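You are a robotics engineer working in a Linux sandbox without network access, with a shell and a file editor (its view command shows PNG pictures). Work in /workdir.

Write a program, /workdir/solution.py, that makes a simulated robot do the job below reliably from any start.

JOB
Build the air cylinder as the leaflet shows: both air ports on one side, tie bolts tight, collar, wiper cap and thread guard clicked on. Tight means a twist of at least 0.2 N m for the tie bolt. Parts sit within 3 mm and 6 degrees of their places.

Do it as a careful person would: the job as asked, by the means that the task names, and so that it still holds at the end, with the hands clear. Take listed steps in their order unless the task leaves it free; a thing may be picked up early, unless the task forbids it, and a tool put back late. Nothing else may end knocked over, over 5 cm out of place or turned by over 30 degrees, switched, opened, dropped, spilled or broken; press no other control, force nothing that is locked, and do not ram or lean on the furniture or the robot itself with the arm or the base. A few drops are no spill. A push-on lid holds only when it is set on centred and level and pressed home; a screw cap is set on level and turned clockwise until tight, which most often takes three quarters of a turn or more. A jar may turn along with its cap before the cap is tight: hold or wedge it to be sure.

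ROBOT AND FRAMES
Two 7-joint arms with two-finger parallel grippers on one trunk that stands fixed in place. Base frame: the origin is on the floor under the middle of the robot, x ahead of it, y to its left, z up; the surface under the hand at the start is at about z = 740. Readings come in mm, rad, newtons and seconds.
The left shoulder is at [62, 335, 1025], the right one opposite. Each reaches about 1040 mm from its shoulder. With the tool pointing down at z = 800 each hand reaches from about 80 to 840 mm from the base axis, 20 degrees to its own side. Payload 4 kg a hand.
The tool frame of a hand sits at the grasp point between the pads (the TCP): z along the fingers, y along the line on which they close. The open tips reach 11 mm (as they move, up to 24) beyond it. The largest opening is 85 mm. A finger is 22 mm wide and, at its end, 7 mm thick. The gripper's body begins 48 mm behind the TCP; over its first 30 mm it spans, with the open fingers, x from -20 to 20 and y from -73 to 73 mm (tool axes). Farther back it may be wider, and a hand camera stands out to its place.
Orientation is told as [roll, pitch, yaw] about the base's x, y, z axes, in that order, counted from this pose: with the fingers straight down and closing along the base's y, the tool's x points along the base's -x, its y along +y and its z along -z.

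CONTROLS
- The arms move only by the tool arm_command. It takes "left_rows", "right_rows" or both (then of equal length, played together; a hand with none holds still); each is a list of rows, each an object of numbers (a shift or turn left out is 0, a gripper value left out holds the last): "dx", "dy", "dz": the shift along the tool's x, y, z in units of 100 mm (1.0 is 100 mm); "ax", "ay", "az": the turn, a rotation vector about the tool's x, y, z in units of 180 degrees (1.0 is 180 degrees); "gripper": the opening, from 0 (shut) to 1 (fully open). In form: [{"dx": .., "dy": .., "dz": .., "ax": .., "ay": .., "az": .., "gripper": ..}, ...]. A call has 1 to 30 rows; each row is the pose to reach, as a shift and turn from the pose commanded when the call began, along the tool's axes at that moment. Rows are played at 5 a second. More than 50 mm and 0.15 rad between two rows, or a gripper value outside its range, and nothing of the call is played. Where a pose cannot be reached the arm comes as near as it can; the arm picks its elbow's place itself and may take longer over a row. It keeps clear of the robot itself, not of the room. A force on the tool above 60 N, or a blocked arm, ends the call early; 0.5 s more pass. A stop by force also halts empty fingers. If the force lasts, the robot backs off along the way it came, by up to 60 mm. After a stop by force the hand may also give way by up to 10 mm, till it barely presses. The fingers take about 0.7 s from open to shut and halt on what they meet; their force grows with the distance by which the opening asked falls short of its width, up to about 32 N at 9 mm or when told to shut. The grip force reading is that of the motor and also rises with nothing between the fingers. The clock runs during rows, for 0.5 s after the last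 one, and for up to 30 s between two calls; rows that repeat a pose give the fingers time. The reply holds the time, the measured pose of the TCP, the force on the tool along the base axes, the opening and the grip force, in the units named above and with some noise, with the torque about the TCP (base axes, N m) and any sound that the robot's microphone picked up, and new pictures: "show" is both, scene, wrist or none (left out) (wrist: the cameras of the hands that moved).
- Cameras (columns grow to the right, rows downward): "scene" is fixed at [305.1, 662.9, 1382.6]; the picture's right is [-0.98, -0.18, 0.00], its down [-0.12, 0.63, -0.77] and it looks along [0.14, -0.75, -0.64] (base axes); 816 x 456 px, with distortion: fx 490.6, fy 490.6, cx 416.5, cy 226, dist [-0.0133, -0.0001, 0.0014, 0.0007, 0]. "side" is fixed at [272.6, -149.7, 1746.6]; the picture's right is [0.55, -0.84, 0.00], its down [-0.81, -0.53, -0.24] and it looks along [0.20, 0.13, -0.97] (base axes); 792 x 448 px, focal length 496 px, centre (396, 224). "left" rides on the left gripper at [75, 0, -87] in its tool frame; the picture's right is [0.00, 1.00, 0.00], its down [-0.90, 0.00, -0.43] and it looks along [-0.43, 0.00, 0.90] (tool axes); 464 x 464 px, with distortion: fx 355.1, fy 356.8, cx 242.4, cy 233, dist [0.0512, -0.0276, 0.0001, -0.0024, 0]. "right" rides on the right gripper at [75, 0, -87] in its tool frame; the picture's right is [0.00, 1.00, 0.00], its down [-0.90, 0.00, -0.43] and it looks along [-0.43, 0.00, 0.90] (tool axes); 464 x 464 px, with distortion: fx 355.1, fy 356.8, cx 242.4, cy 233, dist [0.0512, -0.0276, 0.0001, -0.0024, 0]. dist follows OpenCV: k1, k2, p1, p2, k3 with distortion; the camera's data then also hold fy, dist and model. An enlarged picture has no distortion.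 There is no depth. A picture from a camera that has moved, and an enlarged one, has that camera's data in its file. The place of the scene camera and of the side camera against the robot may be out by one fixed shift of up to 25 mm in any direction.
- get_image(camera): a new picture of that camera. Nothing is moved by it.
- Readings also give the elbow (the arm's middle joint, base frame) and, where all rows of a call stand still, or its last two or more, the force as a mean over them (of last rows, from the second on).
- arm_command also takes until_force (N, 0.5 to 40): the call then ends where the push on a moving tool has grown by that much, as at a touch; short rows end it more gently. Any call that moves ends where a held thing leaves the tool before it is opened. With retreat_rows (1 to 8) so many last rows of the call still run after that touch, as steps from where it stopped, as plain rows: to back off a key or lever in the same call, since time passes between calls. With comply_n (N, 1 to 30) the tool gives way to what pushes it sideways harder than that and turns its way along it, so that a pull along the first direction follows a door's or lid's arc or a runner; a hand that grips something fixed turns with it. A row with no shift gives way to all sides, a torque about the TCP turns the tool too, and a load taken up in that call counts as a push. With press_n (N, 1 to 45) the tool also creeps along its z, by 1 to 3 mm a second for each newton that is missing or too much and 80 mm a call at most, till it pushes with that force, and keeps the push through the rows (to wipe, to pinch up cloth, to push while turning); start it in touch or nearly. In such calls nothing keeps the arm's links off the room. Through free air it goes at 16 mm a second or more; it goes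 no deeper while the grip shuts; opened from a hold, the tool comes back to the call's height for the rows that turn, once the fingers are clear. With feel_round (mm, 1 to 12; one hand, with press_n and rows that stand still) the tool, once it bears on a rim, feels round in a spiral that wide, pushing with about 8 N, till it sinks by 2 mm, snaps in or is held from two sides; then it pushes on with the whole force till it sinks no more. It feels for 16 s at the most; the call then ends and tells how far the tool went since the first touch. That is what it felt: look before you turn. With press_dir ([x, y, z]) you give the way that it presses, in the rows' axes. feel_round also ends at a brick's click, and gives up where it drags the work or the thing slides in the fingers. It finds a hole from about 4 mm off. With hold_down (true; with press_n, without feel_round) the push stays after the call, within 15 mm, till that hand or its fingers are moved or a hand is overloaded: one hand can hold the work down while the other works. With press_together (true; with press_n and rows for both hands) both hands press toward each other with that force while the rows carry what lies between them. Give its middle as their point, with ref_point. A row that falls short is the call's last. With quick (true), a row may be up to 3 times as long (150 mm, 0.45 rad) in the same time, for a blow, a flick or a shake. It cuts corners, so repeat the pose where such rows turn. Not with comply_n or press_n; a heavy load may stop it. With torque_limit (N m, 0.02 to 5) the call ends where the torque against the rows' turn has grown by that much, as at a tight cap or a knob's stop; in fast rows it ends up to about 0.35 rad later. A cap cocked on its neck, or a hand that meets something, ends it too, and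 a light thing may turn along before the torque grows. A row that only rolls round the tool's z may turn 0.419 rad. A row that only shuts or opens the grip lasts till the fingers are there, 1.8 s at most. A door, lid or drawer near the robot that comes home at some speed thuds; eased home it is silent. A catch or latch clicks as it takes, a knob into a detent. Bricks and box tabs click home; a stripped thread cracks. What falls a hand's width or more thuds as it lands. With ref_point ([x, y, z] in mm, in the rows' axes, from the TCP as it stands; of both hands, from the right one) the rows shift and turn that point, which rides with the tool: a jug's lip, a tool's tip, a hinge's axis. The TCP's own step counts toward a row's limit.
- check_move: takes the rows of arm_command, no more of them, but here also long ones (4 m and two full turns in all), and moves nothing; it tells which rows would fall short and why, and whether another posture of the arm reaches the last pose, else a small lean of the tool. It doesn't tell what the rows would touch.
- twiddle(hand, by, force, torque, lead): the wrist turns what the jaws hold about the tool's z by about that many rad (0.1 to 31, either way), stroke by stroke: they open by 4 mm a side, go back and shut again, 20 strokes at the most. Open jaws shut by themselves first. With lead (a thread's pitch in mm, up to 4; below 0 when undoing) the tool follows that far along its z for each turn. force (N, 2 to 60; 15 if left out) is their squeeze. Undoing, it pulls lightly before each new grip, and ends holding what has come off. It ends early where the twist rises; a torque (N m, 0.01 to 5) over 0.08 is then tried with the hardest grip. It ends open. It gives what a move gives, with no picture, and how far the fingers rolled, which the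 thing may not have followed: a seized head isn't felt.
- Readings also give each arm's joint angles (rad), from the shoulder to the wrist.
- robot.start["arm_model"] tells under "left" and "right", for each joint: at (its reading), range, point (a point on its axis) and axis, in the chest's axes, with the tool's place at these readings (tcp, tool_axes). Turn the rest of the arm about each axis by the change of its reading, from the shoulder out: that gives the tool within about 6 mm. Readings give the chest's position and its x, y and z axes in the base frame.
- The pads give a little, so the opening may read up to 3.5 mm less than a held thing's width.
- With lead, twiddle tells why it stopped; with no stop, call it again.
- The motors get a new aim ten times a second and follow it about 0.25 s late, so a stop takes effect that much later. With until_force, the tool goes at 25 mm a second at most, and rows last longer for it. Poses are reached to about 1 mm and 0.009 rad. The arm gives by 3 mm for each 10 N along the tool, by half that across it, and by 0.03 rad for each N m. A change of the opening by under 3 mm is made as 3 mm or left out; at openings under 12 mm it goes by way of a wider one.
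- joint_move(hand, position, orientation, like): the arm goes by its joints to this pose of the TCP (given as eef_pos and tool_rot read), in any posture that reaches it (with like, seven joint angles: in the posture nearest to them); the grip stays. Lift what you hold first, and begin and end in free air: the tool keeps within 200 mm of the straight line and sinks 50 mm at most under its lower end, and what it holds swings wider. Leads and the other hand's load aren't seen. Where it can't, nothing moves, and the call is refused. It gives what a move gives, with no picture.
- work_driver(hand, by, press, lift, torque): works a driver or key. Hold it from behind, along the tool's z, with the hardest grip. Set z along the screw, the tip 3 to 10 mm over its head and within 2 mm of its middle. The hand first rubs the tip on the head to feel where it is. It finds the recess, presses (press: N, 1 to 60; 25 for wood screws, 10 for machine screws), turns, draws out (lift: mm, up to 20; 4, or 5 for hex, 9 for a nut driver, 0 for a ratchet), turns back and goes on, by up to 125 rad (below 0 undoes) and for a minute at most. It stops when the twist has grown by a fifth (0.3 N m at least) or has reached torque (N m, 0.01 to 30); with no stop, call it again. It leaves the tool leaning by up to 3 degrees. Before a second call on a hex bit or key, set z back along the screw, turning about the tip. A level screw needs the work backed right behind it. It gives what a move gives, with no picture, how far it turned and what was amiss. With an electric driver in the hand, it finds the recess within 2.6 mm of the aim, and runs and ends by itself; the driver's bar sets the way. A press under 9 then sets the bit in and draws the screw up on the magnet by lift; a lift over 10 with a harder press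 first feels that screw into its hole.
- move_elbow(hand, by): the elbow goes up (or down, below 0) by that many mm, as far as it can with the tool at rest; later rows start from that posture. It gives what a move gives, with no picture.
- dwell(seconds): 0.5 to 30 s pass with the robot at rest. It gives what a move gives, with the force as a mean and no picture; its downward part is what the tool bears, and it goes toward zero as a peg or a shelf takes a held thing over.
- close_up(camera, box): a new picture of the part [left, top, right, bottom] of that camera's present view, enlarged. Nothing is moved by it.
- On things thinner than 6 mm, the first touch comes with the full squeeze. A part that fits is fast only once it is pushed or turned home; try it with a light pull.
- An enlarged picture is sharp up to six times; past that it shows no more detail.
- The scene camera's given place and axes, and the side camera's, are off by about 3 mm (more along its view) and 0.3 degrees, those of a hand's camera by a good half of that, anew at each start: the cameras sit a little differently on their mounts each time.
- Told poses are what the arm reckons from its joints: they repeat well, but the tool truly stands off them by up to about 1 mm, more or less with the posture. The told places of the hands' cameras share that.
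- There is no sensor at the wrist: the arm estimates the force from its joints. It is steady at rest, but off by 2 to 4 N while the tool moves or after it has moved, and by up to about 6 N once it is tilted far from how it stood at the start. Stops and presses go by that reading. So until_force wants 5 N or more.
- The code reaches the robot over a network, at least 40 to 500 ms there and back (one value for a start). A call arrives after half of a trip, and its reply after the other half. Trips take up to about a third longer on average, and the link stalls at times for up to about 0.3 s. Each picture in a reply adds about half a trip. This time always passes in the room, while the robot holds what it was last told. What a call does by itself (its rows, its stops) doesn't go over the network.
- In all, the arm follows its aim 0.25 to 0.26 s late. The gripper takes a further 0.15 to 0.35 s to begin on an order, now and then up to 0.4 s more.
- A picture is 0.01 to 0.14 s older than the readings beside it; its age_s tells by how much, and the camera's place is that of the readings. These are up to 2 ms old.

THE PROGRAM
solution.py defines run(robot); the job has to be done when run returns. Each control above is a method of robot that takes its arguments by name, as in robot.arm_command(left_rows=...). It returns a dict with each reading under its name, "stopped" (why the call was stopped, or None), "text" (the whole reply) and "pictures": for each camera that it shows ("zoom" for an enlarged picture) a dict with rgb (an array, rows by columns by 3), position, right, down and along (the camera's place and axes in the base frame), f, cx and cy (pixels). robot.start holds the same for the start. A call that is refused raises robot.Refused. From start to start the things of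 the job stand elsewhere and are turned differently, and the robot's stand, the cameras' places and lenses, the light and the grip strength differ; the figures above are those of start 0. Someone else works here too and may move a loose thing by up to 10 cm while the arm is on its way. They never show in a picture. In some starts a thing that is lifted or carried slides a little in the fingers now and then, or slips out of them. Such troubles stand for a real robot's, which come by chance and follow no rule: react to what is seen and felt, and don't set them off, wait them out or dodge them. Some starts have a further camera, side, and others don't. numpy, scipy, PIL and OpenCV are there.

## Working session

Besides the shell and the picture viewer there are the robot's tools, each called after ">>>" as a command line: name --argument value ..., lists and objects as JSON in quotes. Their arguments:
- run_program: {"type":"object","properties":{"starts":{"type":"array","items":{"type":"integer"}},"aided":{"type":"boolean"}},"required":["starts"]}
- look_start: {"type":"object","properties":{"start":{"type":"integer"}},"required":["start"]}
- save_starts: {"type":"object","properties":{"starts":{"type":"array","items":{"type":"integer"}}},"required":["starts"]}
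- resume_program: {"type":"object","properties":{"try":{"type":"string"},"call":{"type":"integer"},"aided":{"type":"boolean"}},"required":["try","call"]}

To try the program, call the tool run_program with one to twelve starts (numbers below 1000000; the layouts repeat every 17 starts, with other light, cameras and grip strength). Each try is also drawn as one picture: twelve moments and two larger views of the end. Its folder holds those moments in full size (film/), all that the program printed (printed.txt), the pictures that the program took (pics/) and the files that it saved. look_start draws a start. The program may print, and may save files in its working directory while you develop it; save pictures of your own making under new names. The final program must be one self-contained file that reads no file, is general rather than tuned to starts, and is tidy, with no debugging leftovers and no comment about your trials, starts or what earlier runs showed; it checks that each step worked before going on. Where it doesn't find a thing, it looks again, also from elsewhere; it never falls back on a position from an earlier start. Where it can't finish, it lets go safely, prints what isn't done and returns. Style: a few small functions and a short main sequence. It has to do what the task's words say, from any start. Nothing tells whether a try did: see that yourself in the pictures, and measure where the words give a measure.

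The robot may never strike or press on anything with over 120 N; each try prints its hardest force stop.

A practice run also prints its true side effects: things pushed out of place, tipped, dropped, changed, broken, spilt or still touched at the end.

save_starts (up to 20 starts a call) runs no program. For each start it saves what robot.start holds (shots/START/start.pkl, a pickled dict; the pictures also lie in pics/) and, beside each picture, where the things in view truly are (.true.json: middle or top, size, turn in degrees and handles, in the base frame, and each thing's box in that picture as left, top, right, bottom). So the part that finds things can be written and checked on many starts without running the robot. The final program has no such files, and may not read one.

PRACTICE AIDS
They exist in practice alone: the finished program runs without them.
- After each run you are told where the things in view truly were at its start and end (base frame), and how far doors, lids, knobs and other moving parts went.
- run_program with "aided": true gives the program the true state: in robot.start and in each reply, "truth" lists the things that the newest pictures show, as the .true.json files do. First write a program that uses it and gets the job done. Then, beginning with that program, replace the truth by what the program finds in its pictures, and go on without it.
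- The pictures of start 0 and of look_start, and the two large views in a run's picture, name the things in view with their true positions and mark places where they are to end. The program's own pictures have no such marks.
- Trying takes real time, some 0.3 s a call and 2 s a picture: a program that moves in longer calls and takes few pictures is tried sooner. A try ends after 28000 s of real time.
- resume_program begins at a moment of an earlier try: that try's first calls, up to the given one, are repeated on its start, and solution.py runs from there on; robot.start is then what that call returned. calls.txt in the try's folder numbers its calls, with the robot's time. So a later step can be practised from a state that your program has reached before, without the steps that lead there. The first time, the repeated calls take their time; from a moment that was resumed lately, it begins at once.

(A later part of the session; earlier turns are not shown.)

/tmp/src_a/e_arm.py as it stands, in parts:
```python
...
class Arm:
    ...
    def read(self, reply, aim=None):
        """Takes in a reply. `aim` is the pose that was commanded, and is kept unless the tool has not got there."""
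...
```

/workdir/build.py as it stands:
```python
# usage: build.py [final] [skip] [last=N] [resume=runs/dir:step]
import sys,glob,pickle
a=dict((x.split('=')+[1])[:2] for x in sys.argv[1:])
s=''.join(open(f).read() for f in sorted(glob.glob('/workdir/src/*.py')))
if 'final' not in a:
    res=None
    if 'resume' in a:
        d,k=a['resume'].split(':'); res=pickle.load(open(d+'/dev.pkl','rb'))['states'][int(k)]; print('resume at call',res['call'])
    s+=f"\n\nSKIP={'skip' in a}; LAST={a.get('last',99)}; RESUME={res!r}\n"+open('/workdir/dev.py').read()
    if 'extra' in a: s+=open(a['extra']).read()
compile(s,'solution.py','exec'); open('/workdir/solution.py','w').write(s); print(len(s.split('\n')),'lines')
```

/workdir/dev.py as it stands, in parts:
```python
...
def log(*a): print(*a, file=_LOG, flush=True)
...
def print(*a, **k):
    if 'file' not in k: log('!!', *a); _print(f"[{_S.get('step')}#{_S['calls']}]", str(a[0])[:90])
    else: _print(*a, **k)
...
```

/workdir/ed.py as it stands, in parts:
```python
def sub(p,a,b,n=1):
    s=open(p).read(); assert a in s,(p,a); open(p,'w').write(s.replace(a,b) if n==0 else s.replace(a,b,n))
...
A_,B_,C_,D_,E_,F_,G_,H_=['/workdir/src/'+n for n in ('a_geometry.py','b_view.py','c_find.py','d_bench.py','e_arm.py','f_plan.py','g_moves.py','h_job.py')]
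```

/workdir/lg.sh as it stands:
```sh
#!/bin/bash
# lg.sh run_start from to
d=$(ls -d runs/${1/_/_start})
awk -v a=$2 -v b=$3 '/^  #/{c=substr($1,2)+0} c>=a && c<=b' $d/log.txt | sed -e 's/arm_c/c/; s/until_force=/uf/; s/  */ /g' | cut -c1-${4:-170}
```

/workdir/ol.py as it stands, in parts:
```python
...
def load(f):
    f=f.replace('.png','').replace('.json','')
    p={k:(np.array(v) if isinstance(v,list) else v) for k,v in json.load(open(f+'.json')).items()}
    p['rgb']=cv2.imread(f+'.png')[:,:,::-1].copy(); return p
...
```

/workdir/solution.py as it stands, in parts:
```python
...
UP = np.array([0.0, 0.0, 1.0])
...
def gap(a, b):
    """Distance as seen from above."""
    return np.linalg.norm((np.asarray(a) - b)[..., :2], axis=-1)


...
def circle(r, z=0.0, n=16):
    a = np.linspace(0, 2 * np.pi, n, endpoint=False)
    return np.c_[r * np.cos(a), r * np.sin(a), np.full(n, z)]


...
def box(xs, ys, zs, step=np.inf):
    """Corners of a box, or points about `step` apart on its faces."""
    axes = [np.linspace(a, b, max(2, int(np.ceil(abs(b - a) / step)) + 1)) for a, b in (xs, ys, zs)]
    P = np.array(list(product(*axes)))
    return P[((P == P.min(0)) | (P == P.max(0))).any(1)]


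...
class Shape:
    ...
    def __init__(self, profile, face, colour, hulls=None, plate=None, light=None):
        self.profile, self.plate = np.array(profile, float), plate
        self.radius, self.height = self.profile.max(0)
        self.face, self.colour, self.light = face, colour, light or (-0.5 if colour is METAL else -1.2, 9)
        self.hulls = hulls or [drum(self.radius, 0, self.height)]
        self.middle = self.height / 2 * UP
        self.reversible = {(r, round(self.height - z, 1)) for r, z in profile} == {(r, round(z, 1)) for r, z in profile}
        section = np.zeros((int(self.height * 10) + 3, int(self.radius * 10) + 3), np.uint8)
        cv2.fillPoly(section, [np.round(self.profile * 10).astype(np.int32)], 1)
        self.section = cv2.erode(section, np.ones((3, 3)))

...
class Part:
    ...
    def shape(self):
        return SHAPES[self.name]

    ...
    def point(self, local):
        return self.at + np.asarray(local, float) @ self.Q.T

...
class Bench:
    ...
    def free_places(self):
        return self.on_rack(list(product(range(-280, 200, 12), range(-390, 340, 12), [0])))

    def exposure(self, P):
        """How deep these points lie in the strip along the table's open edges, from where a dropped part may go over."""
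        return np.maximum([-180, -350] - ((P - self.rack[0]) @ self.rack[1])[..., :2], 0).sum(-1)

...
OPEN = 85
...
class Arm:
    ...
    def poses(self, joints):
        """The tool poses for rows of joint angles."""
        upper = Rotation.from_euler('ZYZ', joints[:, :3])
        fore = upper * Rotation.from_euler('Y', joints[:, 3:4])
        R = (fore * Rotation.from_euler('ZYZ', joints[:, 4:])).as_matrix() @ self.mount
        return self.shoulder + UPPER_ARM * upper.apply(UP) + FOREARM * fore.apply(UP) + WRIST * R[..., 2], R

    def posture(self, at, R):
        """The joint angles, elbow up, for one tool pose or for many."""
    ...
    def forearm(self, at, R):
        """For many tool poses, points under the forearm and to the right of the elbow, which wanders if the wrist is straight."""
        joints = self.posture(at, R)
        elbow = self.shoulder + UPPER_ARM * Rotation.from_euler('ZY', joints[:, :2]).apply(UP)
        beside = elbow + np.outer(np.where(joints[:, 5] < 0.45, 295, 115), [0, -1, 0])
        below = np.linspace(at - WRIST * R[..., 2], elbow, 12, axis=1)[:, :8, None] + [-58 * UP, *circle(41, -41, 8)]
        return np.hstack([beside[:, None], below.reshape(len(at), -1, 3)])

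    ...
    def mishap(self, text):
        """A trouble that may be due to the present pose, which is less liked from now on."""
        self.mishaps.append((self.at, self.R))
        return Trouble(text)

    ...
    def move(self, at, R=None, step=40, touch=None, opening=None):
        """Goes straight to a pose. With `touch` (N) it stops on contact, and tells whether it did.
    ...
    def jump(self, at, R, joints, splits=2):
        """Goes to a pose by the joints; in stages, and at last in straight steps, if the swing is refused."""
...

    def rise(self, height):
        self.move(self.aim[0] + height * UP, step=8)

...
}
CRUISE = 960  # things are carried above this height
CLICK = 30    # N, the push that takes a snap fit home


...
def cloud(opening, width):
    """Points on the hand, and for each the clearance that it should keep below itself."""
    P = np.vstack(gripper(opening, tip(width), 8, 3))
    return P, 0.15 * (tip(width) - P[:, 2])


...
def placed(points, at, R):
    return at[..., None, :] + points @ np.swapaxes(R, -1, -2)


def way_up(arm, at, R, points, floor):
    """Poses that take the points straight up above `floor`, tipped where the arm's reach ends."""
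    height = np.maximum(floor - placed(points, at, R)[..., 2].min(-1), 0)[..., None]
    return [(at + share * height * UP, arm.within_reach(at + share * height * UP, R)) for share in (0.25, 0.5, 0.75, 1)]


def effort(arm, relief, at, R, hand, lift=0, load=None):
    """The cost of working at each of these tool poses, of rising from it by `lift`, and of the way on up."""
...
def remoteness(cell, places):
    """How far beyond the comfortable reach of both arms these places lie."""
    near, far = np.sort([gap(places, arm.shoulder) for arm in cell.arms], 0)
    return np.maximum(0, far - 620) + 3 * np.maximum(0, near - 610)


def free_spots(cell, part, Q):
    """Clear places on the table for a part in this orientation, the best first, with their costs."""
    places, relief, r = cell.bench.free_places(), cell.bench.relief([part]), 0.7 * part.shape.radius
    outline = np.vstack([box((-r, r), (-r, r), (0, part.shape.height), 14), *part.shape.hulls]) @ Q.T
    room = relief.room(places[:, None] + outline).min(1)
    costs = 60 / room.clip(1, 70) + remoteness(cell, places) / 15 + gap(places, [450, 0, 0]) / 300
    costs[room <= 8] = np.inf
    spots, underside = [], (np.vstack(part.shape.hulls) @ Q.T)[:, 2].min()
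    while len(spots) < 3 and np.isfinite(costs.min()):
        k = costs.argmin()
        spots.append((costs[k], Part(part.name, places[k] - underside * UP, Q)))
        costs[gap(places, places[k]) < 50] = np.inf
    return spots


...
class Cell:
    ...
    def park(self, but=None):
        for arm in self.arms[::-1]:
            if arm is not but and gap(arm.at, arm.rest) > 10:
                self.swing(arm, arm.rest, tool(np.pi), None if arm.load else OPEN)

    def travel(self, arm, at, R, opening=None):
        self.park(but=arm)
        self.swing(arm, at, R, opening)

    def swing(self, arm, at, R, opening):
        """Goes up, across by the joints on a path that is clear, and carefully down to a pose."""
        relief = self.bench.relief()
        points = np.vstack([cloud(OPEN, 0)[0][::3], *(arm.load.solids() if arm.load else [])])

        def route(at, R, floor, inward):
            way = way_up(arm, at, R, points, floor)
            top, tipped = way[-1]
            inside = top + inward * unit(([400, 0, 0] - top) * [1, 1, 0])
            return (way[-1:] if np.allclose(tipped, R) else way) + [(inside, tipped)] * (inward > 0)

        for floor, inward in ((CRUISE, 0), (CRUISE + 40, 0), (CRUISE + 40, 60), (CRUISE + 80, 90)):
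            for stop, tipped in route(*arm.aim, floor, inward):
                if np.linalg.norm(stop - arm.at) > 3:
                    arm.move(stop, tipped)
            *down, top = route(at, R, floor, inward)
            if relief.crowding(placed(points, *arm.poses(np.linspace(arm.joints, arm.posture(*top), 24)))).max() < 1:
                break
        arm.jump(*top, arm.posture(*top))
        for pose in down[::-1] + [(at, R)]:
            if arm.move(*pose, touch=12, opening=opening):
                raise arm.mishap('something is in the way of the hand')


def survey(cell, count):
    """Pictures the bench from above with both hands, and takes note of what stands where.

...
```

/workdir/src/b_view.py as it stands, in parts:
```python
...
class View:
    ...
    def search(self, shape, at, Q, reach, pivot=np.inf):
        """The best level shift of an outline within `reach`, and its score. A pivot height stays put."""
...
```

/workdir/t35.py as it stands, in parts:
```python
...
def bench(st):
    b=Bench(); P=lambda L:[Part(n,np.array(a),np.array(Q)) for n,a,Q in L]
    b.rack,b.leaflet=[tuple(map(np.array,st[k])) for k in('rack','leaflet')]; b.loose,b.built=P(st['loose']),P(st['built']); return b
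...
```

View /workdir/m1.png

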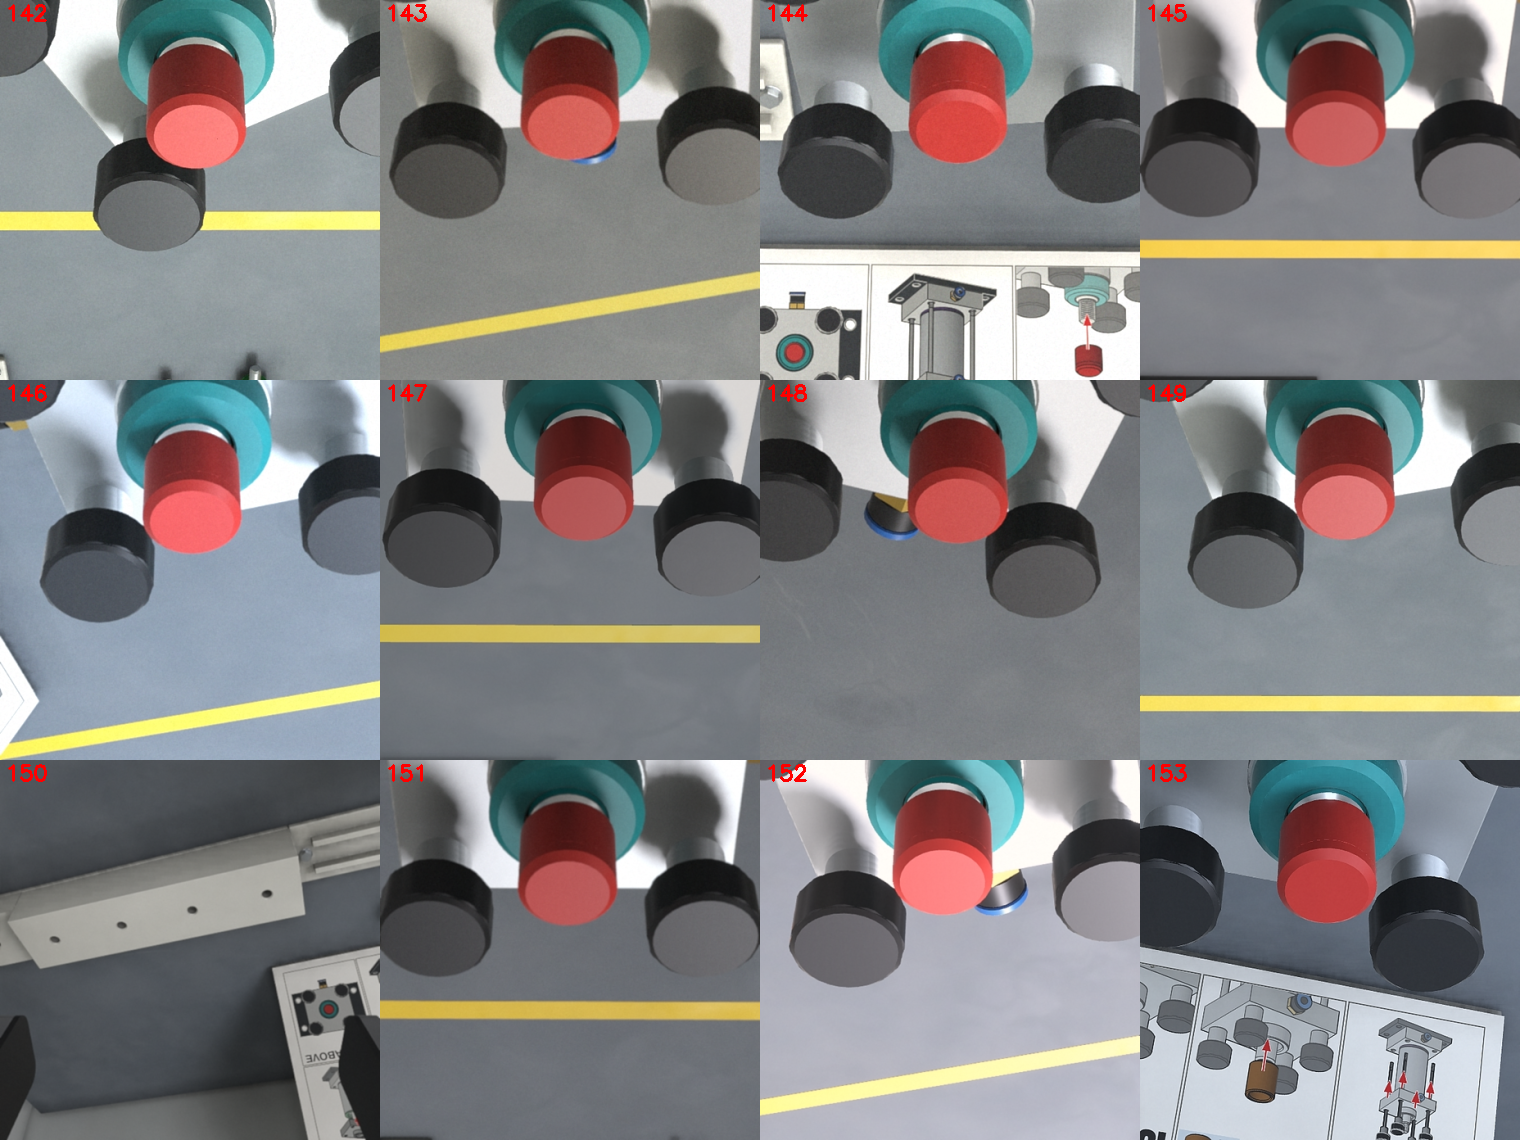

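```bash
cd /workdir && ./lg.sh 067_142 780 930 | grep -v "get_image\|joint\| n2 uf12" | cut -c1-200
```

```text
 #784 close_up right
 fit head [531.63 97.04 870.56] moved [ 0.19 0.25 -0.44] rot [ -0. 0. -150.1] score 0.71 col 0.80 vis 0.21
>> pick thread guard [ 812.23 -262.67 740. ] right cost 2.7 lean 0.15 rise 0
 #790 close_up right
 fit thread guard [ 812.57 -262.42 739.85] moved [ 0.34 0.25 -0.15] rot [-0. -0. -0.] score 0.60 col 1.00 vis 1.00
 #791 c r t2596.0 n2 p[810.0, -262.1, 810.3] F[0.6, 0.1, 0.6] w32.8
 #792 c r t2599.0 n12 uf6 p[809.9, -262.1, 769.7] F[1.4, -0.2, 1.3] w32.8
 #793 c r t2601.0 n4 p[809.8, -262.1, 769.6] F[1.4, -0.1, 1.2] w0.0
 #794 c r t2603.0 n4 p[809.8, -262.1, 769.6] F[1.5, -0.1, 1.2] w32.8
!! Trouble: the fingers missed the thread guard
>> survey 
 #795 c r t2604.2 n3 p[809.9, -262.7, 820.4] F[1.8, 0.1, -0.6] w32.8
 #796 c r t2605.4 n3 p[809.9, -262.1, 870.9] F[2.2, 0.6, -0.4] w32.8
 #797 c r t2606.5 n3 p[810.1, -262.0, 920.6] F[0.6, 1.3, 0.4] w32.8
 #798 c r t2607.7 n3 p[809.5, -262.3, 971.9] F[0.7, -1.1, 0.3] w32.8
<< survey missing [] rack [714.5 -42. 740. ] base [532. 97. 740.] 0.00; barrel seal [532. 97. 774.] 0.00; bumper ring [532. 97. 780.] 0.00; piston rod [532. 97. 764.] 0.0
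>> inspect 
 #823 close_up right
 fit head [531.47 97.08 870.24] moved [-0.15 0.04 -0.76] rot [ -0. 0. -150.1] score 0.75 col 0.80 vis 0.24
 #824 close_up right
 fit thread guard [530.72 100.35 917.99] moved [-1.55 2.47 -1.01] rot [ 6.6 11. -158.1] score 0.21 col 0.05 vis 1.00
 fit thread guard [532.04 96.66 925.04] moved [-0.83 1.48 -1.38] rot [ 4.4 -9.7 -178.6] score 0.12 col 0.06 vis 1.00
 #829 close_up left
 fit head [531.3 96.52 870.97] moved [-0.17 -0.56 -0.03] rot [ 0. 0. -150.1] score 0.65 col 0.99 vis 0.23
 #830 close_up left
 fit thread guard [530.08 97.37 968.5 ] moved [-0.53 0.35 -0. ] rot [ -0.5 0.8 -150.4] score 0.08 col 0.05 vis 1.00
 fit thread guard [529.83 98.01 927.02] moved [ 0.73 0.1 -0.83] rot [ 18.6 -0.6 -90.4] score 0.16 col 0.05 vis 1.00
<< inspect None
 judged 0.01 dz -6.0 col 0.06 vis 1.00
 #834 c r t2692.2 n3 uf12 p[789.3, -223.9, 908.2] F[1.6, 0.0, 1.3] w85.1
 #835 close_up right
 #836 c r t2693.6 n3 p[789.5, -224.7, 973.3] F[0.5, 0.8, -0.2] w85.1
 #842 close_up right
 #843 c r t2714.5 n2 p[806.1, -352.3, 924.1] F[0.9, 0.9, 0.4] w85.1
 #844 c r t2715.5 n2 p[806.2, -352.4, 940.7] F[0.6, 1.3, 0.0] w85.1
 #845 c r t2716.5 n2 p[806.1, -352.4, 956.7] F[0.5, 1.2, -1.1] w85.1
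 #846 c r t2717.4 n2 p[806.0, -351.8, 973.2] F[0.9, 0.7, 0.3] w85.1
 #852 close_up right
<< identify thread guard near [ 881. -277. 749.] views 3 score 0.78 (array([ 881.22, -276.89, 748.85]), array([0., 0., 1.])) 3s
 #853 c r t2739.8 n2 p[787.0, -183.2, 946.8] F[0.3, -1.3, -0.1] w85.1
 #854 c r t2740.8 n2 p[787.2, -182.5, 954.8] F[1.1, -0.3, 0.3] w85.1
 #855 c r t2741.8 n2 p[787.1, -182.9, 964.4] F[1.5, -0.3, -0.1] w85.1
 #856 c r t2742.7 n2 p[786.9, -182.9, 973.1] F[1.1, -0.3, -0.6] w85.1
 #858 c r t2748.5 n3 uf12 p[800.8, -229.9, 893.2] F[1.4, -0.8, 0.2] w85.1
 #859 close_up right
 #860 c r t2750.7 n3 p[800.7, -230.9, 972.0] F[1.9, 0.3, 0.0] w85.1
 #866 close_up right
 #867 c r t2774.3 n2 p[834.9, -323.1, 892.0] F[0.8, -0.4, -0.3] w85.1
 #868 c r t2776.1 n2 p[834.7, -323.6, 918.0] F[0.8, -0.3, -0.8] w85.1
 #869 c r t2777.1 n2 p[835.0, -323.1, 945.8] F[2.0, -0.8, 0.0] w85.1
 #870 c r t2778.1 n2 p[835.1, -323.1, 973.2] F[1.0, 0.4, 0.6] w85.1
 #876 close_up right
<< identify thread guard near [ 881. -277. 749.] views 3 score 0.67 (array([ 881.62, -277.39, 748.85]), array([0., 0., 1.])) 4s
<< best_plan cost inf 0s
<< plan_aside thread guard cost 1.7 (array([494.5, -48. , 740. ]), array([0., 0., 1.]), 19) 0s
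>> set_aside 
>> pick thread guard [ 881.62 -277.39 740. ] right cost 1.7 lean 0.45 rise 0
 #877 c r t2802.9 n2 p[792.3, -187.2, 941.6] F[1.7, -0.8, -0.4] w85.1
 #878 c r t2803.9 n2 p[791.5, -187.3, 951.4] F[2.1, 0.1, -0.6] w85.1
 #879 c r t2804.9 n2 p[791.4, -187.5, 962.5] F[1.8, -0.4, 0.1] w85.1
 #880 c r t2805.8 n2 p[791.6, -187.3, 973.3] F[1.6, 0.9, -1.0] w85.1
 #886 close_up right
 fit thread guard [ 881.83 -277.04 739.88] moved [ 0.21 0.35 -0.12] rot [-0. 0. -0.] score 0.58 col 1.00 vis 1.00
 #887 c r t2824.3 n2 p[874.7, -274.7, 811.1] F[1.1, -0.3, 1.1] w33.1
 #888 c r t2827.2 n12 uf6 p[874.0, -274.9, 770.6] F[0.5, -0.5, 1.0] w33.1
 #889 c r t2829.2 n4 p[874.1, -274.8, 770.7] F[0.6, -0.5, 0.9] w18.4
 #890 c r t2831.0 n6 p[874.7, -274.7, 791.6] F[1.3, -0.6, 1.0] w18.4
 #891 c r t2832.4 n4 p[874.3, -275.0, 820.6] F[0.8, 0.8, -0.5] w18.4
>> put goal [494.5 -48. 740. ] entry 740
 #892 c r t2833.6 n3 p[874.2, -275.1, 863.1] F[-0.1, 0.0, -0.4] w18.4
 #893 c r t2834.8 n3 p[874.6, -274.6, 905.5] F[1.5, 0.2, -1.1] w18.4
 #894 c r t2836.0 n3 p[875.1, -275.5, 947.8] F[1.7, 0.7, -0.1] w18.4
 #895 c r t2837.2 n3 p[874.6, -275.2, 991.0] F[1.3, 0.5, 1.1] w18.4
 #897 c r t2853.9 n7 uf12 p[497.8, -55.5, 782.7] F[1.9, 0.4, 0.4] w18.4
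 #898 c r t2854.9 n2 p[498.9, -54.7, 776.2] F[2.3, 0.9, 0.3] w18.4
 #899 c r t2856.3 n4 uf6 p[499.2, -54.8, 770.8] F[1.4, -1.1, 5.4] w18.4
 #900 c r t2858.5 n4 p[499.0, -54.7, 770.8] F[2.5, 0.7, -0.3] w32.8
 #901 c r t2860.0 n5 p[498.6, -54.8, 792.5] F[3.1, 0.2, -1.3] w32.8
 #902 c r t2861.0 n2 p[499.3, -54.2, 795.8] F[2.9, 0.4, -1.0] w32.8
<< best_plan cost 1.0 0s
 #903 c r t2863.1 n6 p[498.8, -55.1, 975.4] F[2.1, 0.4, -0.6] w32.8
 #906 close_up right
 fit head [531.66 97.26 870.47] moved [ 0.35 0.74 -0.53] rot [ -0. 0. -150.] score 0.74 col 0.84 vis 0.20
>> pick thread guard [494.5 -48. 740. ] right cost 1.0 lean 0.0 rise 0
 #908 c r t2886.6 n5 uf12 p[494.6, -48.0, 818.9] F[2.6, -0.4, 0.4] w33.1
 #909 close_up right
 fit thread guard [494.55 -48.31 739.88] moved [ 0.05 -0.31 -0.12] rot [-0. 0. 0.] score 0.65 col 0.93 vis 1.00
 #910 c r t2887.8 n2 p[493.8, -48.3, 808.7] F[2.2, -0.5, 0.5] w33.1
 #911 c r t2890.7 n12 uf6 p[494.2, -48.3, 768.5] F[2.4, 0.0, 0.0] w33.1
 #912 c r t2892.7 n4 p[494.2, -48.2, 768.6] F[2.5, -0.1, 0.0] w18.7
 #913 c r t2894.5 n6 p[494.6, -48.1, 788.5] F[0.9, -0.9, -1.0] w18.7
 #914 c r t2896.3 n5 p[534.8, -48.6, 818.6] F[1.2, -0.1, 0.4] w18.7
>> put goal [531.66 97.26 925. ] entry 940
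 #915 c r t2898.1 n6 p[534.8, -48.9, 988.8] F[1.8, 0.0, -0.2] w18.7
>> measure_load 
 #918 close_up right
 fit thread guard [531.94 96.07 952.03] moved [ 0.4 -0.81 -0.24] rot [ -0.5 -0.1 179.7] score 0.58 col 0.96 vis 0.75
<< load [-0.53 -0.56 28.96] world tilt [ -0.5 -0.1 179.7]
 #919 close_up right
 fit head [531.31 96.9 871.61] moved [-0.35 -0.35 0.61] rot [ 0. 0. -150.3] score 0.65 col 0.97 vis 0.24
 #920 c r t2910.0 n2 p[531.5, 97.4, 974.8] F[1.0, 0.4, -0.2] w18.7
 #921 c r t2911.8 n6 uf6 p[531.3, 97.4, 962.3] F[0.9, 0.4, -0.1] w18.7
 #922 c r t2914.2 n9 press_n=30 p[531.8, 97.3, 955.2] F[-3.7, -4.2, 29.5] w18.7 HEARD snap
 #923 c r t2917.0 n4 p[531.8, 97.1, 955.4] F[0.8, 0.6, -0.2] w32.8
 #924 c r t2918.6 n5 p[531.4, 97.7, 957.5] F[1.5, 0.6, -0.2] w32.8
 #925 c r t2920.0 n4 p[532.3, 97.0, 979.8] F[1.6, 1.0, -0.5] w32.8
>> inspect 
 #928 close_up right
 fit head [531.8 97.18 870.36] moved [ 0.49 0.28 -0.64] rot [ -0. 0. -150.2] score 0.71 col 0.76 vis 0.23
 #929 close_up right
 fit thread guard [531.96 97.31 925.85] moved [-0.04 -0.68 0.85] rot [ 0.5 -0. -150.2] score 0.79 col 0.96 vis 1.00
<< inspect (array([0.16, 0.12, 0.85]), array([ 0.5, -0. , -0. ]))
 judged 0.76 dz 0.0 col 0.96 vis 1.00
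!! The cylinder is assembled.
```

```bash
cd /workdir && ./lg.sh 067_147 85 105; echo; ./lg.sh 067_151 198 210; echo;  ./lg.sh 067_152 420 440; echo; ./lg.sh 067_149 594 602
```

```text
 #85 c l t241.2 n4 uf12 p[437.6, 40.9, 880.8] F[-1.5, 2.5, 1.3] w85.0
 #86 close_up left
 fit base [469.71 72.77 739.96] moved [ 0.25 -0.18 -0.04] rot [ 0. -0. 177.9] score 0.79 col 0.64 vis 1.00
 #87 close_up left
 fit barrel seal [470.04 73.05 774.21] moved [-0.17 -0.21 0.21] rot [ 0.3 -0.1 177.8] score 0.71 col 0.57 vis 1.00
<< inspect (array([0.33, 0.29, 0.21]), array([ 0.3, -0.1, -0. ]))
 judged 0.40 dz 0.0 col 0.57 vis 1.00
==== step 2 mount ('bumper ring', 40) call 87 t 241.2 real 168
<< best_plan cost 0.6 0s
>> pick bumper ring [356.36 -4.75 740. ] left cost 0.6 lean 0.07 rise 0
 #88 c l t243.8 n4 p[437.9, 41.5, 974.4] F[-1.3, 2.5, -0.5] w85.0
 #89 joint l t250.8 n0 p[357.6, -4.7, 971.4] F[1.3, 0.1, -0.2] w85.0
 #90 c l t257.9 n5 uf12 p[358.0, -5.1, 814.5] F[-0.8, 1.4, 0.3] w53.6
 #91 close_up left
 fit bumper ring [355.79 -6.19 740.12] moved [-0.57 -1.43 0.12] rot [ 0. -0. 0.] score 0.74 col 0.99 vis 1.00
 #92 c l t259.3 n2 p[357.0, -6.1, 804.9] F[0.0, 1.1, -0.4] w53.6
 #93 c l t262.3 n12 uf6 p[357.1, -6.1, 764.7] F[0.2, 0.4, 1.0] w53.6
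 #94 c l t264.2 n4 p[357.1, -6.1, 764.8] F[0.2, 0.4, 1.0] w31.0
 #95 c l t266.0 n6 p[357.2, -5.9, 785.0] F[-0.6, -1.5, -0.4] w31.0
 #96 c l t267.7 n5 p[397.0, 13.6, 815.4] F[-0.6, 1.4, -0.5] w31.0
>> put goal [469.71 72.77 780. ] entry 785
 #97 c l t269.6 n6 p[396.9, 14.0, 985.6] F[-0.2, 2.3, -0.1] w31.0
 #98 joint l t271.2 n0 p[471.2, 72.8, 984.3] F[-0.8, 0.4, 0.4] w31.0
 #99 c l t278.6 n6 uf12 p[471.2, 72.4, 821.8] F[-0.8, 1.3, -1.0] w31.0
>> measure_load 
 #100 close_up left
 fit bumper ring [472.94 72.74 799.27] moved [3. 0.41 2.14] rot [-0.3 -3.4 -1.6] score 0.13 col 0.03 vis 0.84
 fit bumper ring [470.97 72.31 788.41] moved [ 1.03 -0.02 -8.71] rot [-1.1 7.5 -1.2] score 0.30 col 0.05 vis 0.97
!! Trouble: the bumper ring is not seen in the fingers
 #101 c l t281.7 n6 p[471.2, 73.2, 985.2] F[0.4, 0.2, -1.3] w31.0
 #102 joint l t283.4 n0 p[356.7, -6.4, 984.8] F[-0.8, 2.0, -0.4] w31.0
 #103 c l t291.0 n6 uf12 p[356.8, -6.2, 814.9] F[0.2, 1.3, -0.9] w31.0
 #104 c l t295.5 n19 uf6 p[356.7, -6.5, 764.6] F[-0.8, 1.0, 1.1] w31.0 STOP stopped in row 19 (left hand): the force on the tool changed by as muc
 #105 c l t297.5 n4 p[356.7, -6.5, 764.6] F[-0.5, 0.6, 0.3] w53.6

 #198 joint l t521.1 n0 p[519.8, 6.2, 973.8] F[-1.1, -0.1, 0.7] w85.3
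 #199 c l t526.1 n4 uf12 p[520.1, 6.5, 873.4] F[-0.2, -2.2, 1.9] w85.3
 #200 close_up left
 fit base [558.16 28.95 740.26] moved [-1.01 -0.03 0.26] rot [ -0. 0. -179.5] score 0.81 col 0.81 vis 0.36
>> pick magnet ring [655.5 102.45 740. ] left cost 3.4 lean 0.75 rise 0
 #201 c l t528.1 n4 p[520.1, 6.8, 973.9] F[0.1, -3.5, -0.7] w85.3
 #202 joint l t537.8 n0 p[655.7, 109.8, 975.7] F[-0.1, -0.6, -1.7] w85.3
 #203 c l t545.2 n6 uf12 p[655.3, 109.8, 814.6] F[-1.0, -0.6, 0.5] w61.3
 #204 close_up left
 fit magnet ring [656.73 100.94 740.39] moved [ 1.23 -1.51 0.39] rot [ 0. 0. -0.] score 0.51 col 0.99 vis 0.94
 #205 c l t546.8 n2 p[656.4, 107.6, 805.1] F[-0.8, 0.3, -1.6] w61.3
 #206 c l t549.1 n12 uf6 p[656.8, 108.5, 782.6] F[-0.8, -0.5, 0.4] w61.3 STOP stopped in row 8 (left hand): the force on the tool changed by as much
 #207 c l t550.5 n6 uf6 p[656.8, 108.5, 780.9] F[-0.6, -0.6, -1.5] w61.3 STOP stopped in row 3 (left hand): the force on the tool changed by as much
!! Trouble: the fingers do not get down round the magnet ring
>> survey 
 #208 c l t552.6 n6 p[657.1, 111.4, 975.3] F[-0.6, -1.2, -0.4] w61.3
 #209 c l t553.8 n2 p[657.4, 108.2, 975.3] F[-0.5, 0.0, 0.0] w61.3
 #210 joint l t558.6 n0 p[239.7, 330.4, 1119.8] F[0.9, -2.4, 0.5] w61.3

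 #420 joint r t1148.5 n0 p[546.3, -57.5, 976.5] F[-1.7, 0.3, -1.1] w71.3
 #421 c r t1150.1 n2 uf12 p[546.3, -57.3, 976.4] F[-1.7, 0.3, -1.2] w85.3
 #422 close_up right
 fit base [557.18 -14.25 740.19] moved [-0.27 -0.33 0.19] rot [ 0. 0. 89.2] score 0.81 col 0.63 vis 0.37
 #423 close_up right
 fit barrel [558.19 -13.57 778.05] moved [ 0.2 -0.12 0.05] rot [-0.2 0.1 88.9] score 0.81 col 1.00 vis 0.92
<< inspect (array([1. , 0.68, 0.05]), array([-0.2, 0.1, -0.3]))
 judged 0.75 dz 0.0 col 1.00 vis 0.92
==== step 11 mount ('stepped seal', 128) call 423 t 1150.1 real 676
<< best_plan cost 4.6 0s
>> pick stepped seal [446.49 124.26 740. ] right cost 4.6 lean 0.0 rise 0
 #424 joint r t1162.5 n0 p[446.2, 124.5, 970.0] F[-0.9, -0.4, -0.1] w85.3
 #425 c r t1169.5 n5 uf12 p[446.2, 124.0, 816.5] F[-0.3, 0.9, 0.3] w17.6
 #426 close_up right
 fit stepped seal [448.04 124.09 740.17] moved [ 1.55 -0.17 0.17] rot [-0. -0. 0.] score 0.69 col 1.00 vis 0.86
 #427 c r t1171.3 n2 p[448.2, 124.0, 806.4] F[-1.6, 0.9, 0.4] w17.6
 #428 c r t1174.6 n13 uf6 p[448.1, 123.7, 764.4] F[-1.3, 0.2, 3.7] w17.6
 #429 c r t1176.5 n4 p[448.1, 123.7, 764.1] F[-2.3, 0.2, 3.3] w24.5
 #430 c r t1178.5 n6 p[448.0, 124.2, 787.1] F[-1.6, -0.2, -0.3] w24.5
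 #431 c r t1180.4 n5 p[487.6, 104.1, 816.9] F[-2.3, 0.8, -1.3] w24.5
>> put goal [557.18 -14.25 868. ] entry 940
 #432 c r t1182.3 n6 p[488.0, 103.8, 983.8] F[-1.5, -0.2, -0.2] w24.5
 #433 joint r t1193.9 n0 p[557.0, -13.5, 983.6] F[-0.7, 1.1, 0.0] w24.5
 #434 c r t1195.2 n2 uf12 p[557.2, -14.0, 975.8] F[-1.0, 0.5, -0.6] w24.5
>> measure_load 
 #435 close_up right
 fit stepped seal [553.17 -9.07 951.76] moved [-3.74 5.19 -0.1 ] rot [ -0.3 0.1 134.3] score 0.02 col 0.07 vis 0.50
 fit stepped seal [557.51 -10.69 959.53] moved [0.6 3.58 7.67] rot [ 4.1 1.9 134.3] score 0.06 col 0.07 vis 0.47
!! Trouble: the stepped seal is not seen in the fingers
 #436 c r t1197.8 n2 p[557.4, -14.3, 983.6] F[-1.5, 0.0, -0.3] w24.5
 #437 joint r t1209.2 n0 p[448.4, 123.9, 983.1] F[-1.0, 0.4, -0.5] w24.5
 #438 c r t1216.9 n6 uf12 p[447.8, 123.6, 813.4] F[-1.8, -0.2, 1.0] w24.5
 #439 c r t1221.6 n19 uf6 p[448.5, 123.7, 764.2] F[-1.3, 0.2, 2.1] w24.5 STOP stopped in row 19 (right hand): the force on the tool changed by as mu
 #440 c r t1223.5 n4 p[448.6, 123.8, 764.5] F[-0.4, 0.3, 2.2] w17.6

 #594 joint l t1650.9 n0 p[492.5, 7.8, 977.3] F[-2.4, -1.0, 1.3] w71.2
 #595 c l t1652.5 n2 uf12 p[492.5, 7.8, 977.3] F[-2.4, -1.1, 1.3] w85.2
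 #596 close_up left
 fit base [535.39 19.32 740.64] moved [-0.25 -0.47 0.64] rot [ -0. 0. -166.3] score 0.67 col 0.83 vis 0.38
 #597 close_up left
 fit barrel [534.57 18.94 779.15] moved [-1.62 -0.58 -0.35] rot [ -0.4 1. -166.9] score 0.75 col 0.96 vis 0.92
<< inspect (array([-0.82, -0.38, 1.15]), array([-0.4, 1. , -0.7]))
 judged 0.72 dz 1.5 col 1.00 vis 0.92
==== step 11 mount ('stepped seal', 128) call 597 t 1652.5 real 930
<< best_plan cost 4.0 0s
>> pick stepped seal [620.67 305.62 740. ] left cost 4.0 lean 0.0 rise 0
 #598 joint l t1658.0 n0 p[621.1, 306.0, 969.8] F[-3.1, -0.4, 0.7] w85.2
 #599 c l t1665.1 n5 uf12 p[620.3, 305.8, 816.8] F[-3.3, -0.9, 1.5] w17.2
 #600 close_up left
 fit stepped seal [625.34 303.35 740. ] moved [ 4.67 -2.27 -0. ] rot [-0. -0. -0.] score 0.04 col 0.06 vis 0.94
!! Trouble: the stepped seal is not where it was
>> survey 
 #601 c l t1667.3 n5 p[620.8, 305.7, 971.4] F[-3.3, -0.2, -1.1] w17.2
 #602 joint l t1670.7 n0 p[239.2, 329.7, 1119.8] F[-3.3, -0.2, 0.1] w17.2
```

```bash
cd /workdir && python3 - <<'E'
import glob,re
for d in sorted(glob.glob('runs/0[4-6]*')):
    try: L=open(d+'/log.txt').read().split('\n')
    except Exception: continue
    if any('DROP' in l for l in L) or int(d.split('start')[1])>=200: continue
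    ok=any('is assembled' in l for l in L); steps=[l for l in L if l.startswith('==== step')]
    if not steps or 'step 0' not in steps[0]: continue
    ev=[]
    for i,l in enumerate(L):
        if l.startswith('!! Trouble') and ('slipped' in l or 'not seen in the fingers' in l):
            prev=[x for x in L[max(0,i-8):i] if x.startswith('  #') and ' p[' in x]
            m=[x for x in prev if 'held thing' in x] or prev[-2:-1] or prev
            p=re.search(r'p\[(.*?)\]',m[0]).group(1) if m else ''
            kind=m[0].split()[1] if m else ''
            ev.append(l.split('the ')[1].split(' slipped')[0].split(' is not')[0]+f'({kind[0:1]} '+','.join(str(round(float(x))) for x in p.split(','))+')')
    if ev or not ok: print(d[5:],'ok  ' if ok else 'FAIL',steps[-1].split()[2],'; '.join(ev))
E
```

```text
041_start85 FAIL 5 
041_start87 FAIL 5 
041_start88 FAIL 5 
041_start89 FAIL 5 
043_start85 FAIL 4 
043_start87 FAIL 4 
043_start88 FAIL 4 
043_start92 FAIL 4 
044_start85 FAIL 3 
044_start87 FAIL 3 
044_start88 FAIL 3 
044_start92 FAIL 3 base(a 622,-32,991)
045_start85 FAIL 1 
045_start87 FAIL 1 
045_start88 FAIL 1 
045_start92 FAIL 0 
046_start85 FAIL 4 
046_start87 FAIL 4 piston rod(a 854,-196,1004)
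046_start88 FAIL 4 
046_start92 FAIL 6 
047_start102 ok   20 bumper ring(j 452,129,988); bumper ring(j 451,129,990); bumper ring(j 451,129,990); piston disc(a 367,-68,985)
047_start103 ok   20 bumper ring(j 455,54,987)
048_start35 FAIL 12 
048_start48 FAIL 12 
048_start59 FAIL 12 
048_start63 FAIL 12 
049_start107 ok   20 piston seal(a 607,86,970); piston disc(j 592,-59,986); guide bush(j 564,-90,1005)
049_start109 ok   20 tie bolt(a 715,-213,932)
049_start113 FAIL 13 collar(j 492,8,988); tie bolt(j 500,-46,1125)
049_start115 ok   20 piston seal(j 414,84,977)
049_start116 FAIL 20 wiper cap(j 528,22,997); thread guard(j 502,-11,988)
061_start131 ok   20 bumper ring(j 501,-126,986)
061_start132 ok   20 bumper ring(j 536,18,984)
061_start133 ok   20 magnet ring(j 419,105,990); collar(a 326,-407,788)
061_start134 FAIL 19 piston seal(a 613,-96,951); head(a 592,-335,812); wiper cap(a 928,-193,817)
061_start138 FAIL 19 wiper cap(j 596,-136,987)
061_start139 ok   20 bumper ring(j 518,16,984)
067_start147 ok   20 bumper ring(j 471,73,984)
067_start148 ok   20 piston rod(j 555,-108,1072)
067_start149 ok   20 guide ring(a 542,-4,952); piston disc(a 746,-236,812); piston disc(a 746,-236,940)
067_start150 FAIL 16 magnet ring(j 447,239,998); barrel(a 391,253,890); tie bolt(j 485,16,1141); tie bolt(j 336,-75,993)
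067_start152 ok   20 stepped seal(j 557,-14,984)
```

```bash
cd /workdir && cat > t48.py <<'E'
import pickle,glob,numpy as np
X=[];texts={}
for d in sorted(glob.glob('runs/067*')):
    R=pickle.load(open(d+'/dev.pkl','rb'))['replies']; last=None
    for k in sorted(R):
        n,r=R[k]
        if n=='joint_move' and last is not None and not r['stopped'] and R.get(k-1,('',))[0] in('arm_command','joint_move'):
            dq={h:np.array(r[h+'_joint angles'])-last[h+'_joint angles'] for h in('left','right')}
            h=max(dq,key=lambda h:abs(dq[h]).max())
            X.append((r['t']-last['t'],*abs(dq[h]),np.linalg.norm(np.array(r[h+'_eef_pos'])-last[h+'_eef_pos'])))
            texts.setdefault(r['text'].split('\n')[0][:25],r['text'])
        if 'left_joint angles' in r: last=r
X=np.array(X); print(X.shape); np.save('/tmp/X.npy',X)
for k in list(texts)[:2]: print(texts[k][:1500]); print('--')
m=X[:,1:8].max(1)
for lo in np.arange(0,5.5,0.5):
    s=(m>=lo)&(m<lo+.5)
    if s.any(): print(lo,s.sum(),np.percentile(X[s,0],[0,10,50,90,100]).round(1),np.percentile((X[s,0]-1)/m[s],[0,10,50,90,100]).round(1))
E
python3 t48.py
```

```text
(1321, 9)
t: 20.0
left_eef_pos: [240.0, 330.0, 1120.1]
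left_tool_rot: [-0.002, -0.002, -3.14]
left_force: [0.1, -0.3, 0.3]
left_ft_torque: [0.04, 0.05, -0.1]
left_width: 85.1
left_grip_force: 0.1
left_joint angles: [-0.023, -0.325, -0.01, 1.876, -0.002, 1.59, 0.01]
left_elbow: [-74.1, 331.9, 1424.0]
right_eef_pos: [240.4, -330.0, 1120.3]
right_tool_rot: [-0.002, -0.003, -3.138]
right_force: [-1.3, 0.2, 0.9]
right_ft_torque: [0.06, -0.25, 0.2]
right_width: 85.1
right_grip_force: 0.0
right_joint angles: [-0.014, -0.321, -0.002, 1.874, -0.003, 1.592, 0.016]
right_elbow: [-73.0, -333.1, 1424.0]
chest position: [0.0, -0.0, 1024.7]
chest axes: [[1.0, 0.0, 0.0], [0.0, 1.0, 0.0], [0.0, 0.0, 1.0]]
--
t: 23.8
left_eef_pos: [420.2, 179.7, 1079.1]
left_tool_rot: [0.002, 0.443, -3.138]
left_force: [0.0, 2.2, -1.4]
left_ft_torque: [-0.35, -0.16, 0.0]
left_width: 85.1
left_grip_force: 0.0
left_joint angles: [0.508, -0.07, -0.066, 1.916, 0.288, 0.935, -0.709]
left_elbow: [37.1, 349.0, 1445.0]
right_eef_pos: [240.4, -330.1, 1120.3]
right_tool_rot: [-0.002, -0.003, -3.138]
right_force: [-1.3, 0.0, 0.9]
right_ft_torque: [0.06, -0.22, 0.18]
right_width: 85.1
right_grip_force: 0.0
right_joint angles: [-0.014, -0.321, -0.002, 1.874, -0.003, 1.592, 0.016]
right_elbow: [-73.0, -333.1, 1424.0]
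chest position: [0.0, -0.0, 1024.7]
chest axes: [[1.0, 0.0, 0.0], [0.0, 1.0, 0.0], [0.0, 0.0, 1.0]]
--
0.0 129 [1.2 1.5 2.  2.3 3.1] [1.3 2.1 2.7 3.3 8.6]
0.5 278 [2.3 2.5 3.1 3.6 4. ] [2.2 2.4 2.8 3.  3.6]
1.0 256 [3.5 3.8 4.6 5.2 6.9] [2.3 2.6 2.8 3.  4. ]
1.5 215 [4.7 5.3 5.9 6.5 7. ] [2.5 2.8 2.9 3.  3. ]
2.0 184 [6.5 6.7 7.3 8.  8.4] [2.7 2.8 2.9 3.  3.1]
2.5 104 [8.1 8.3 8.8 9.4 9.7] [2.8 2.8 2.9 2.9 3. ]
3.0 50 [ 9.4  9.6 10.2 10.7 11.1] [2.8 2.8 2.9 2.9 3. ]
3.5 53 [11.  11.2 11.7 12.2 12.6] [2.8 2.8 2.9 2.9 3.3]
4.0 37 [12.5 12.6 13.2 13.5 13.8] [2.8 2.8 2.9 2.9 3. ]
4.5 14 [14.  14.1 14.7 15.2 15.3] [2.8 2.9 2.9 2.9 3. ]
5.0 1 [16.1 16.1 16.1 16.1 16.1] [2.9 2.9 2.9 2.9 2.9]
```

```bash
cd /workdir && cp -r src src_bak11 && python3 build.py final && cp solution.py solution_067.py && cat t36.py t4.py ed.py && python3 - <<'E'
from ed import *
sub(A_,"""        self.middle = self.height / 2 * UP
""","""        self.middle, core = self.height / 2 * UP, (-0.7 * self.radius, 0.7 * self.radius)
        self.bulk = np.vstack([box(core, core, (0, self.height), 14), *self.hulls])
""",1)
sub(F_,"""    places, relief, r = cell.bench.free_places(), cell.bench.relief([part]), 0.7 * part.shape.radius
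    outline = np.vstack([box((-r, r), (-r, r), (0, part.shape.height), 14), *part.shape.hulls]) @ Q.T
    room = relief.room(places[:, None] + outline).min(1)
    costs = 60 / room.clip(1, 70) + remoteness(cell, places) / 15 + gap(places, [450, 0, 0]) / 300
    costs[room <= 8] = np.inf
""","""    places = cell.bench.free_places()
    bulk, middles = placed(part.shape.bulk, places, Q), places + Q @ part.shape.middle
    room = cell.bench.relief([part]).room(bulk).min(1)
    costs = 60 / room.clip(1, 70) + remoteness(cell, middles) / 15 + gap(middles, [450, 0, 0]) / 300
    costs += np.where(room > 8, cell.bench.exposure(bulk).max(1) / 80, np.inf)
""",1)
sub(G_,"""        self.park(but=arm)
        self.swing(arm, at, R, opening)
""","""        self.park(but=arm)
        if not (arm.load and self.skim(arm, at, R)):
            self.swing(arm, at, R, opening)

    def skim(self, arm, at, R):
        \"\"\"Takes the held part across as low as the way is clear, so that it has not far to fall if it slips.

        It stops short of a pose that lies high up, and tells whether it has got all the way.
        \"\"\"
        relief, hand, turns = self.bench.relief(), cloud(OPEN, 0), np.array([R] * 12)
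        points = np.vstack([hand[0][::3], arm.load.point(arm.load.shape.bulk)])
        height = placed(points, at, R)[:, 2].min()
        short = 130 * (height > LOW_FLOORS[-1])
        for floor in LOW_FLOORS:
            rising = way_up(arm, *arm.aim, points, floor)[-1]
            if np.linalg.norm(rising[0] - arm.at) > 3:
                arm.move(*rising)
            ends = at + circle(short, floor - height, 12)
            ways = arm.poses(np.linspace(arm.joints, arm.posture(ends, turns), 40).reshape(-1, 7))
            rises = relief.rises(np.hstack([placed(points, *ways), arm.forearm(*ways)]))[-1].reshape(40, -1)
            costs = effort(arm, relief, ends, turns, hand, 0, arm.load) + np.where(rises.max(0) < -10, 0, np.inf)
            costs += self.bench.exposure(ends + R @ arm.load.middle) / 25 + gap(ends, arm.at) / 200
            if np.isfinite(costs.min()):
                arm.jump(ends[costs.argmin()], R, arm.posture(ends[costs.argmin()], R))
                if not short:
                    arm.approach(at, R)
                return not short
        return False
""",1)
sub(G_,"""            if arm.move(*pose, touch=12, opening=opening):
                raise arm.mishap('something is in the way of the hand')
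""","""            arm.approach(*pose, opening)
""",1)
sub(E_,"""    def rise(self, height):
""","""    def approach(self, at, R, opening=None):
        \"\"\"Goes carefully to a pose at which nothing should be touched.\"\"\"
        if self.move(at, R, touch=12, opening=opening):
            raise self.mishap('something is in the way of the hand')

    def rise(self, height):
""",1)
sub(F_,"""CRUISE = 960  # things are carried above this height
CLICK = 30    # N, the push that takes a snap fit home
""","""CRUISE = 960                       # the hands travel above this height,
LOW_FLOORS = (800, 825, 850, 875)  # or with a part in them above one of these
CLICK = 30                         # N, the push that takes a snap fit home
""",1)
E
```

```text
1921 lines
from t4 import *
def state(d,k):
    st=pickle.load(open(f'runs/{d}/dev.pkl','rb'))['states'][k]; c=Cell(FR()); b=c.bench
    P=lambda L:[Part(n,np.array(a),np.array(Q)) for n,a,Q in L]
    b.rack,b.leaflet=[tuple(map(np.array,st[x])) for x in('rack','leaflet')]; b.loose,b.built=P(st['loose']),P(st['built'])
    for a in c.arms: a.at=a.rest*1.
    return c
def lay(c,name,mid,axis):
    for p in [p for p in c.bench.loose if p.name==name][:1]: c.bench.remove(p)
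    Q=along(np.array(axis,float)); p=Part(name,np.array(mid,float)-Q@SHAPES[name].middle,Q); c.bench.add(p); return p
def show(c,p):
    t=time.time(); plan,goal=plan_aside(c,p)
    if plan.arm is None: return f'NONE {time.time()-t:.0f}s',None
    R=tool_pose(plan.grasp,p)[1]
    return f'{plan.arm.hand} cost {plan.cost:.1f} w {plan.recipe.width} z {R[:,2]} -> {goal.middle} tilt {tilt(goal.Q):.2f} {time.time()-t:.0f}s',goal
if __name__=='__main__':
  for d,mid,axis in (('061_start134',(998.8,-174.2,746.3),(-.02,0,-1)),('061_start138',(681.6,-483.7,754.4),(-.99,-.14,-.04))):
    c=state(d,19); print(c.bench.rack[0],c.bench.leaflet[0],heading(c.bench.leaflet[1])); p=lay(c,'wiper cap',mid,axis)
    for k in range(3):
        s,g=show(c,p); print(d,s)
        if g is None or tilt(g.Q)<1.3: break
        c.bench.remove(p); p=g; c.bench.add(p)
# offline planner test
from ol import *
G=src(); globals().update(G)
import pickle,sys
class FR:
    class Refused(Exception): pass
    start=pickle.load(open('shots/0/start.pkl','rb'))
B=pickle.load(open('benches.pkl','rb'))
def mk(s):
    c=Cell(FR()); b=c.bench; b.rack,b.leaflet=B[s][:2]; b.loose=[Part(*t) for t in B[s][2]]; b.built=[Part(*t) for t in B[s][3]]
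    for a in c.arms: a.at=a.rest*1.
    return c
def lean(plan,part): 
    R=tool_pose(plan.grasp,part)[1]; return np.arccos(-R[2,2])
def one(s):
    c=mk(s); b=c.bench; out=[]; t0=time.time()
    base=b.base
    out.append(f'L{s%17} base {base.at[:2].round()} rem {remoteness(c,base.at):.0f}')
    if remoteness(c,base.at)>80:
        p,g=plan_aside(c,base); out.append(f'MOVE {g.at[:2].round()} {p.cost:.1f}'); b.built[0]=g
    line=[]
    for name,h,*corner in [*STACK,*[('tie bolt',30,k) for k in CROSSWISE],*TOP]:
        goal=seat(b,name,h,*corner); entry=max(x[:,2].max() for p in b.built for x in p.solids())
        plan,part=min(((plan_carry(c,p,goal,entry,RECIPES[name]),p) for p in b.loose if p.name==name),key=lambda t:t[0].cost)
        line.append(f'{name.split()[-1][:3]}:'+(f'{plan.arm.hand[0]}{plan.cost:.1f}'+(f'/{lean(plan,part):.2f}' if lean(plan,part)>0.01 else '') if plan.arm else 'NONE'+str(part.at[:2].round())))
        if plan.cost>8:
            d,g=plan_aside(c,part)
            if d.cost<plan.cost-6: b.loose.remove(part); b.loose.append(g); line[-1]+=f'[aside {d.cost:.1f}/{lean(d,part):.2f} {g.at[:2].round()}'; part=g; plan=plan_carry(c,g,goal,entry,RECIPES[name]); line[-1]+=f' then {plan.cost:.1f}]'
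        b.loose.remove(part)
        k=plan_look(c,c.arms,goal.point([0,0,goal.shape.face[2]]),SPINS,(0.3,.15,.45,0),(200,240,280,330))[0]
        if k>3: line[-1]+=f'(look {k:.1f})'
        b.built.append(goal)
    return ' '.join(out+[' '.join(line)+f' t{time.time()-t0:.0f}'])
if __name__=='__main__':
    from multiprocessing import Pool
    for r in Pool(os.cpu_count()).imap(one,sorted(B,key=lambda s:s%17)): print(r,flush=True)
def sub(p,a,b,n=1):
    s=open(p).read(); assert a in s,(p,a); open(p,'w').write(s.replace(a,b) if n==0 else s.replace(a,b,n))
def between(p,a,b,new):
    s=open(p).read(); i=s.index(a); j=s.index(b,i) if b else len(s); open(p,'w').write(s[:i]+new+s[j:])
A_,B_,C_,D_,E_,F_,G_,H_=['/workdir/src/'+n for n in ('a_geometry.py','b_view.py','c_find.py','d_bench.py','e_arm.py','f_plan.py','g_moves.py','h_job.py')]
```

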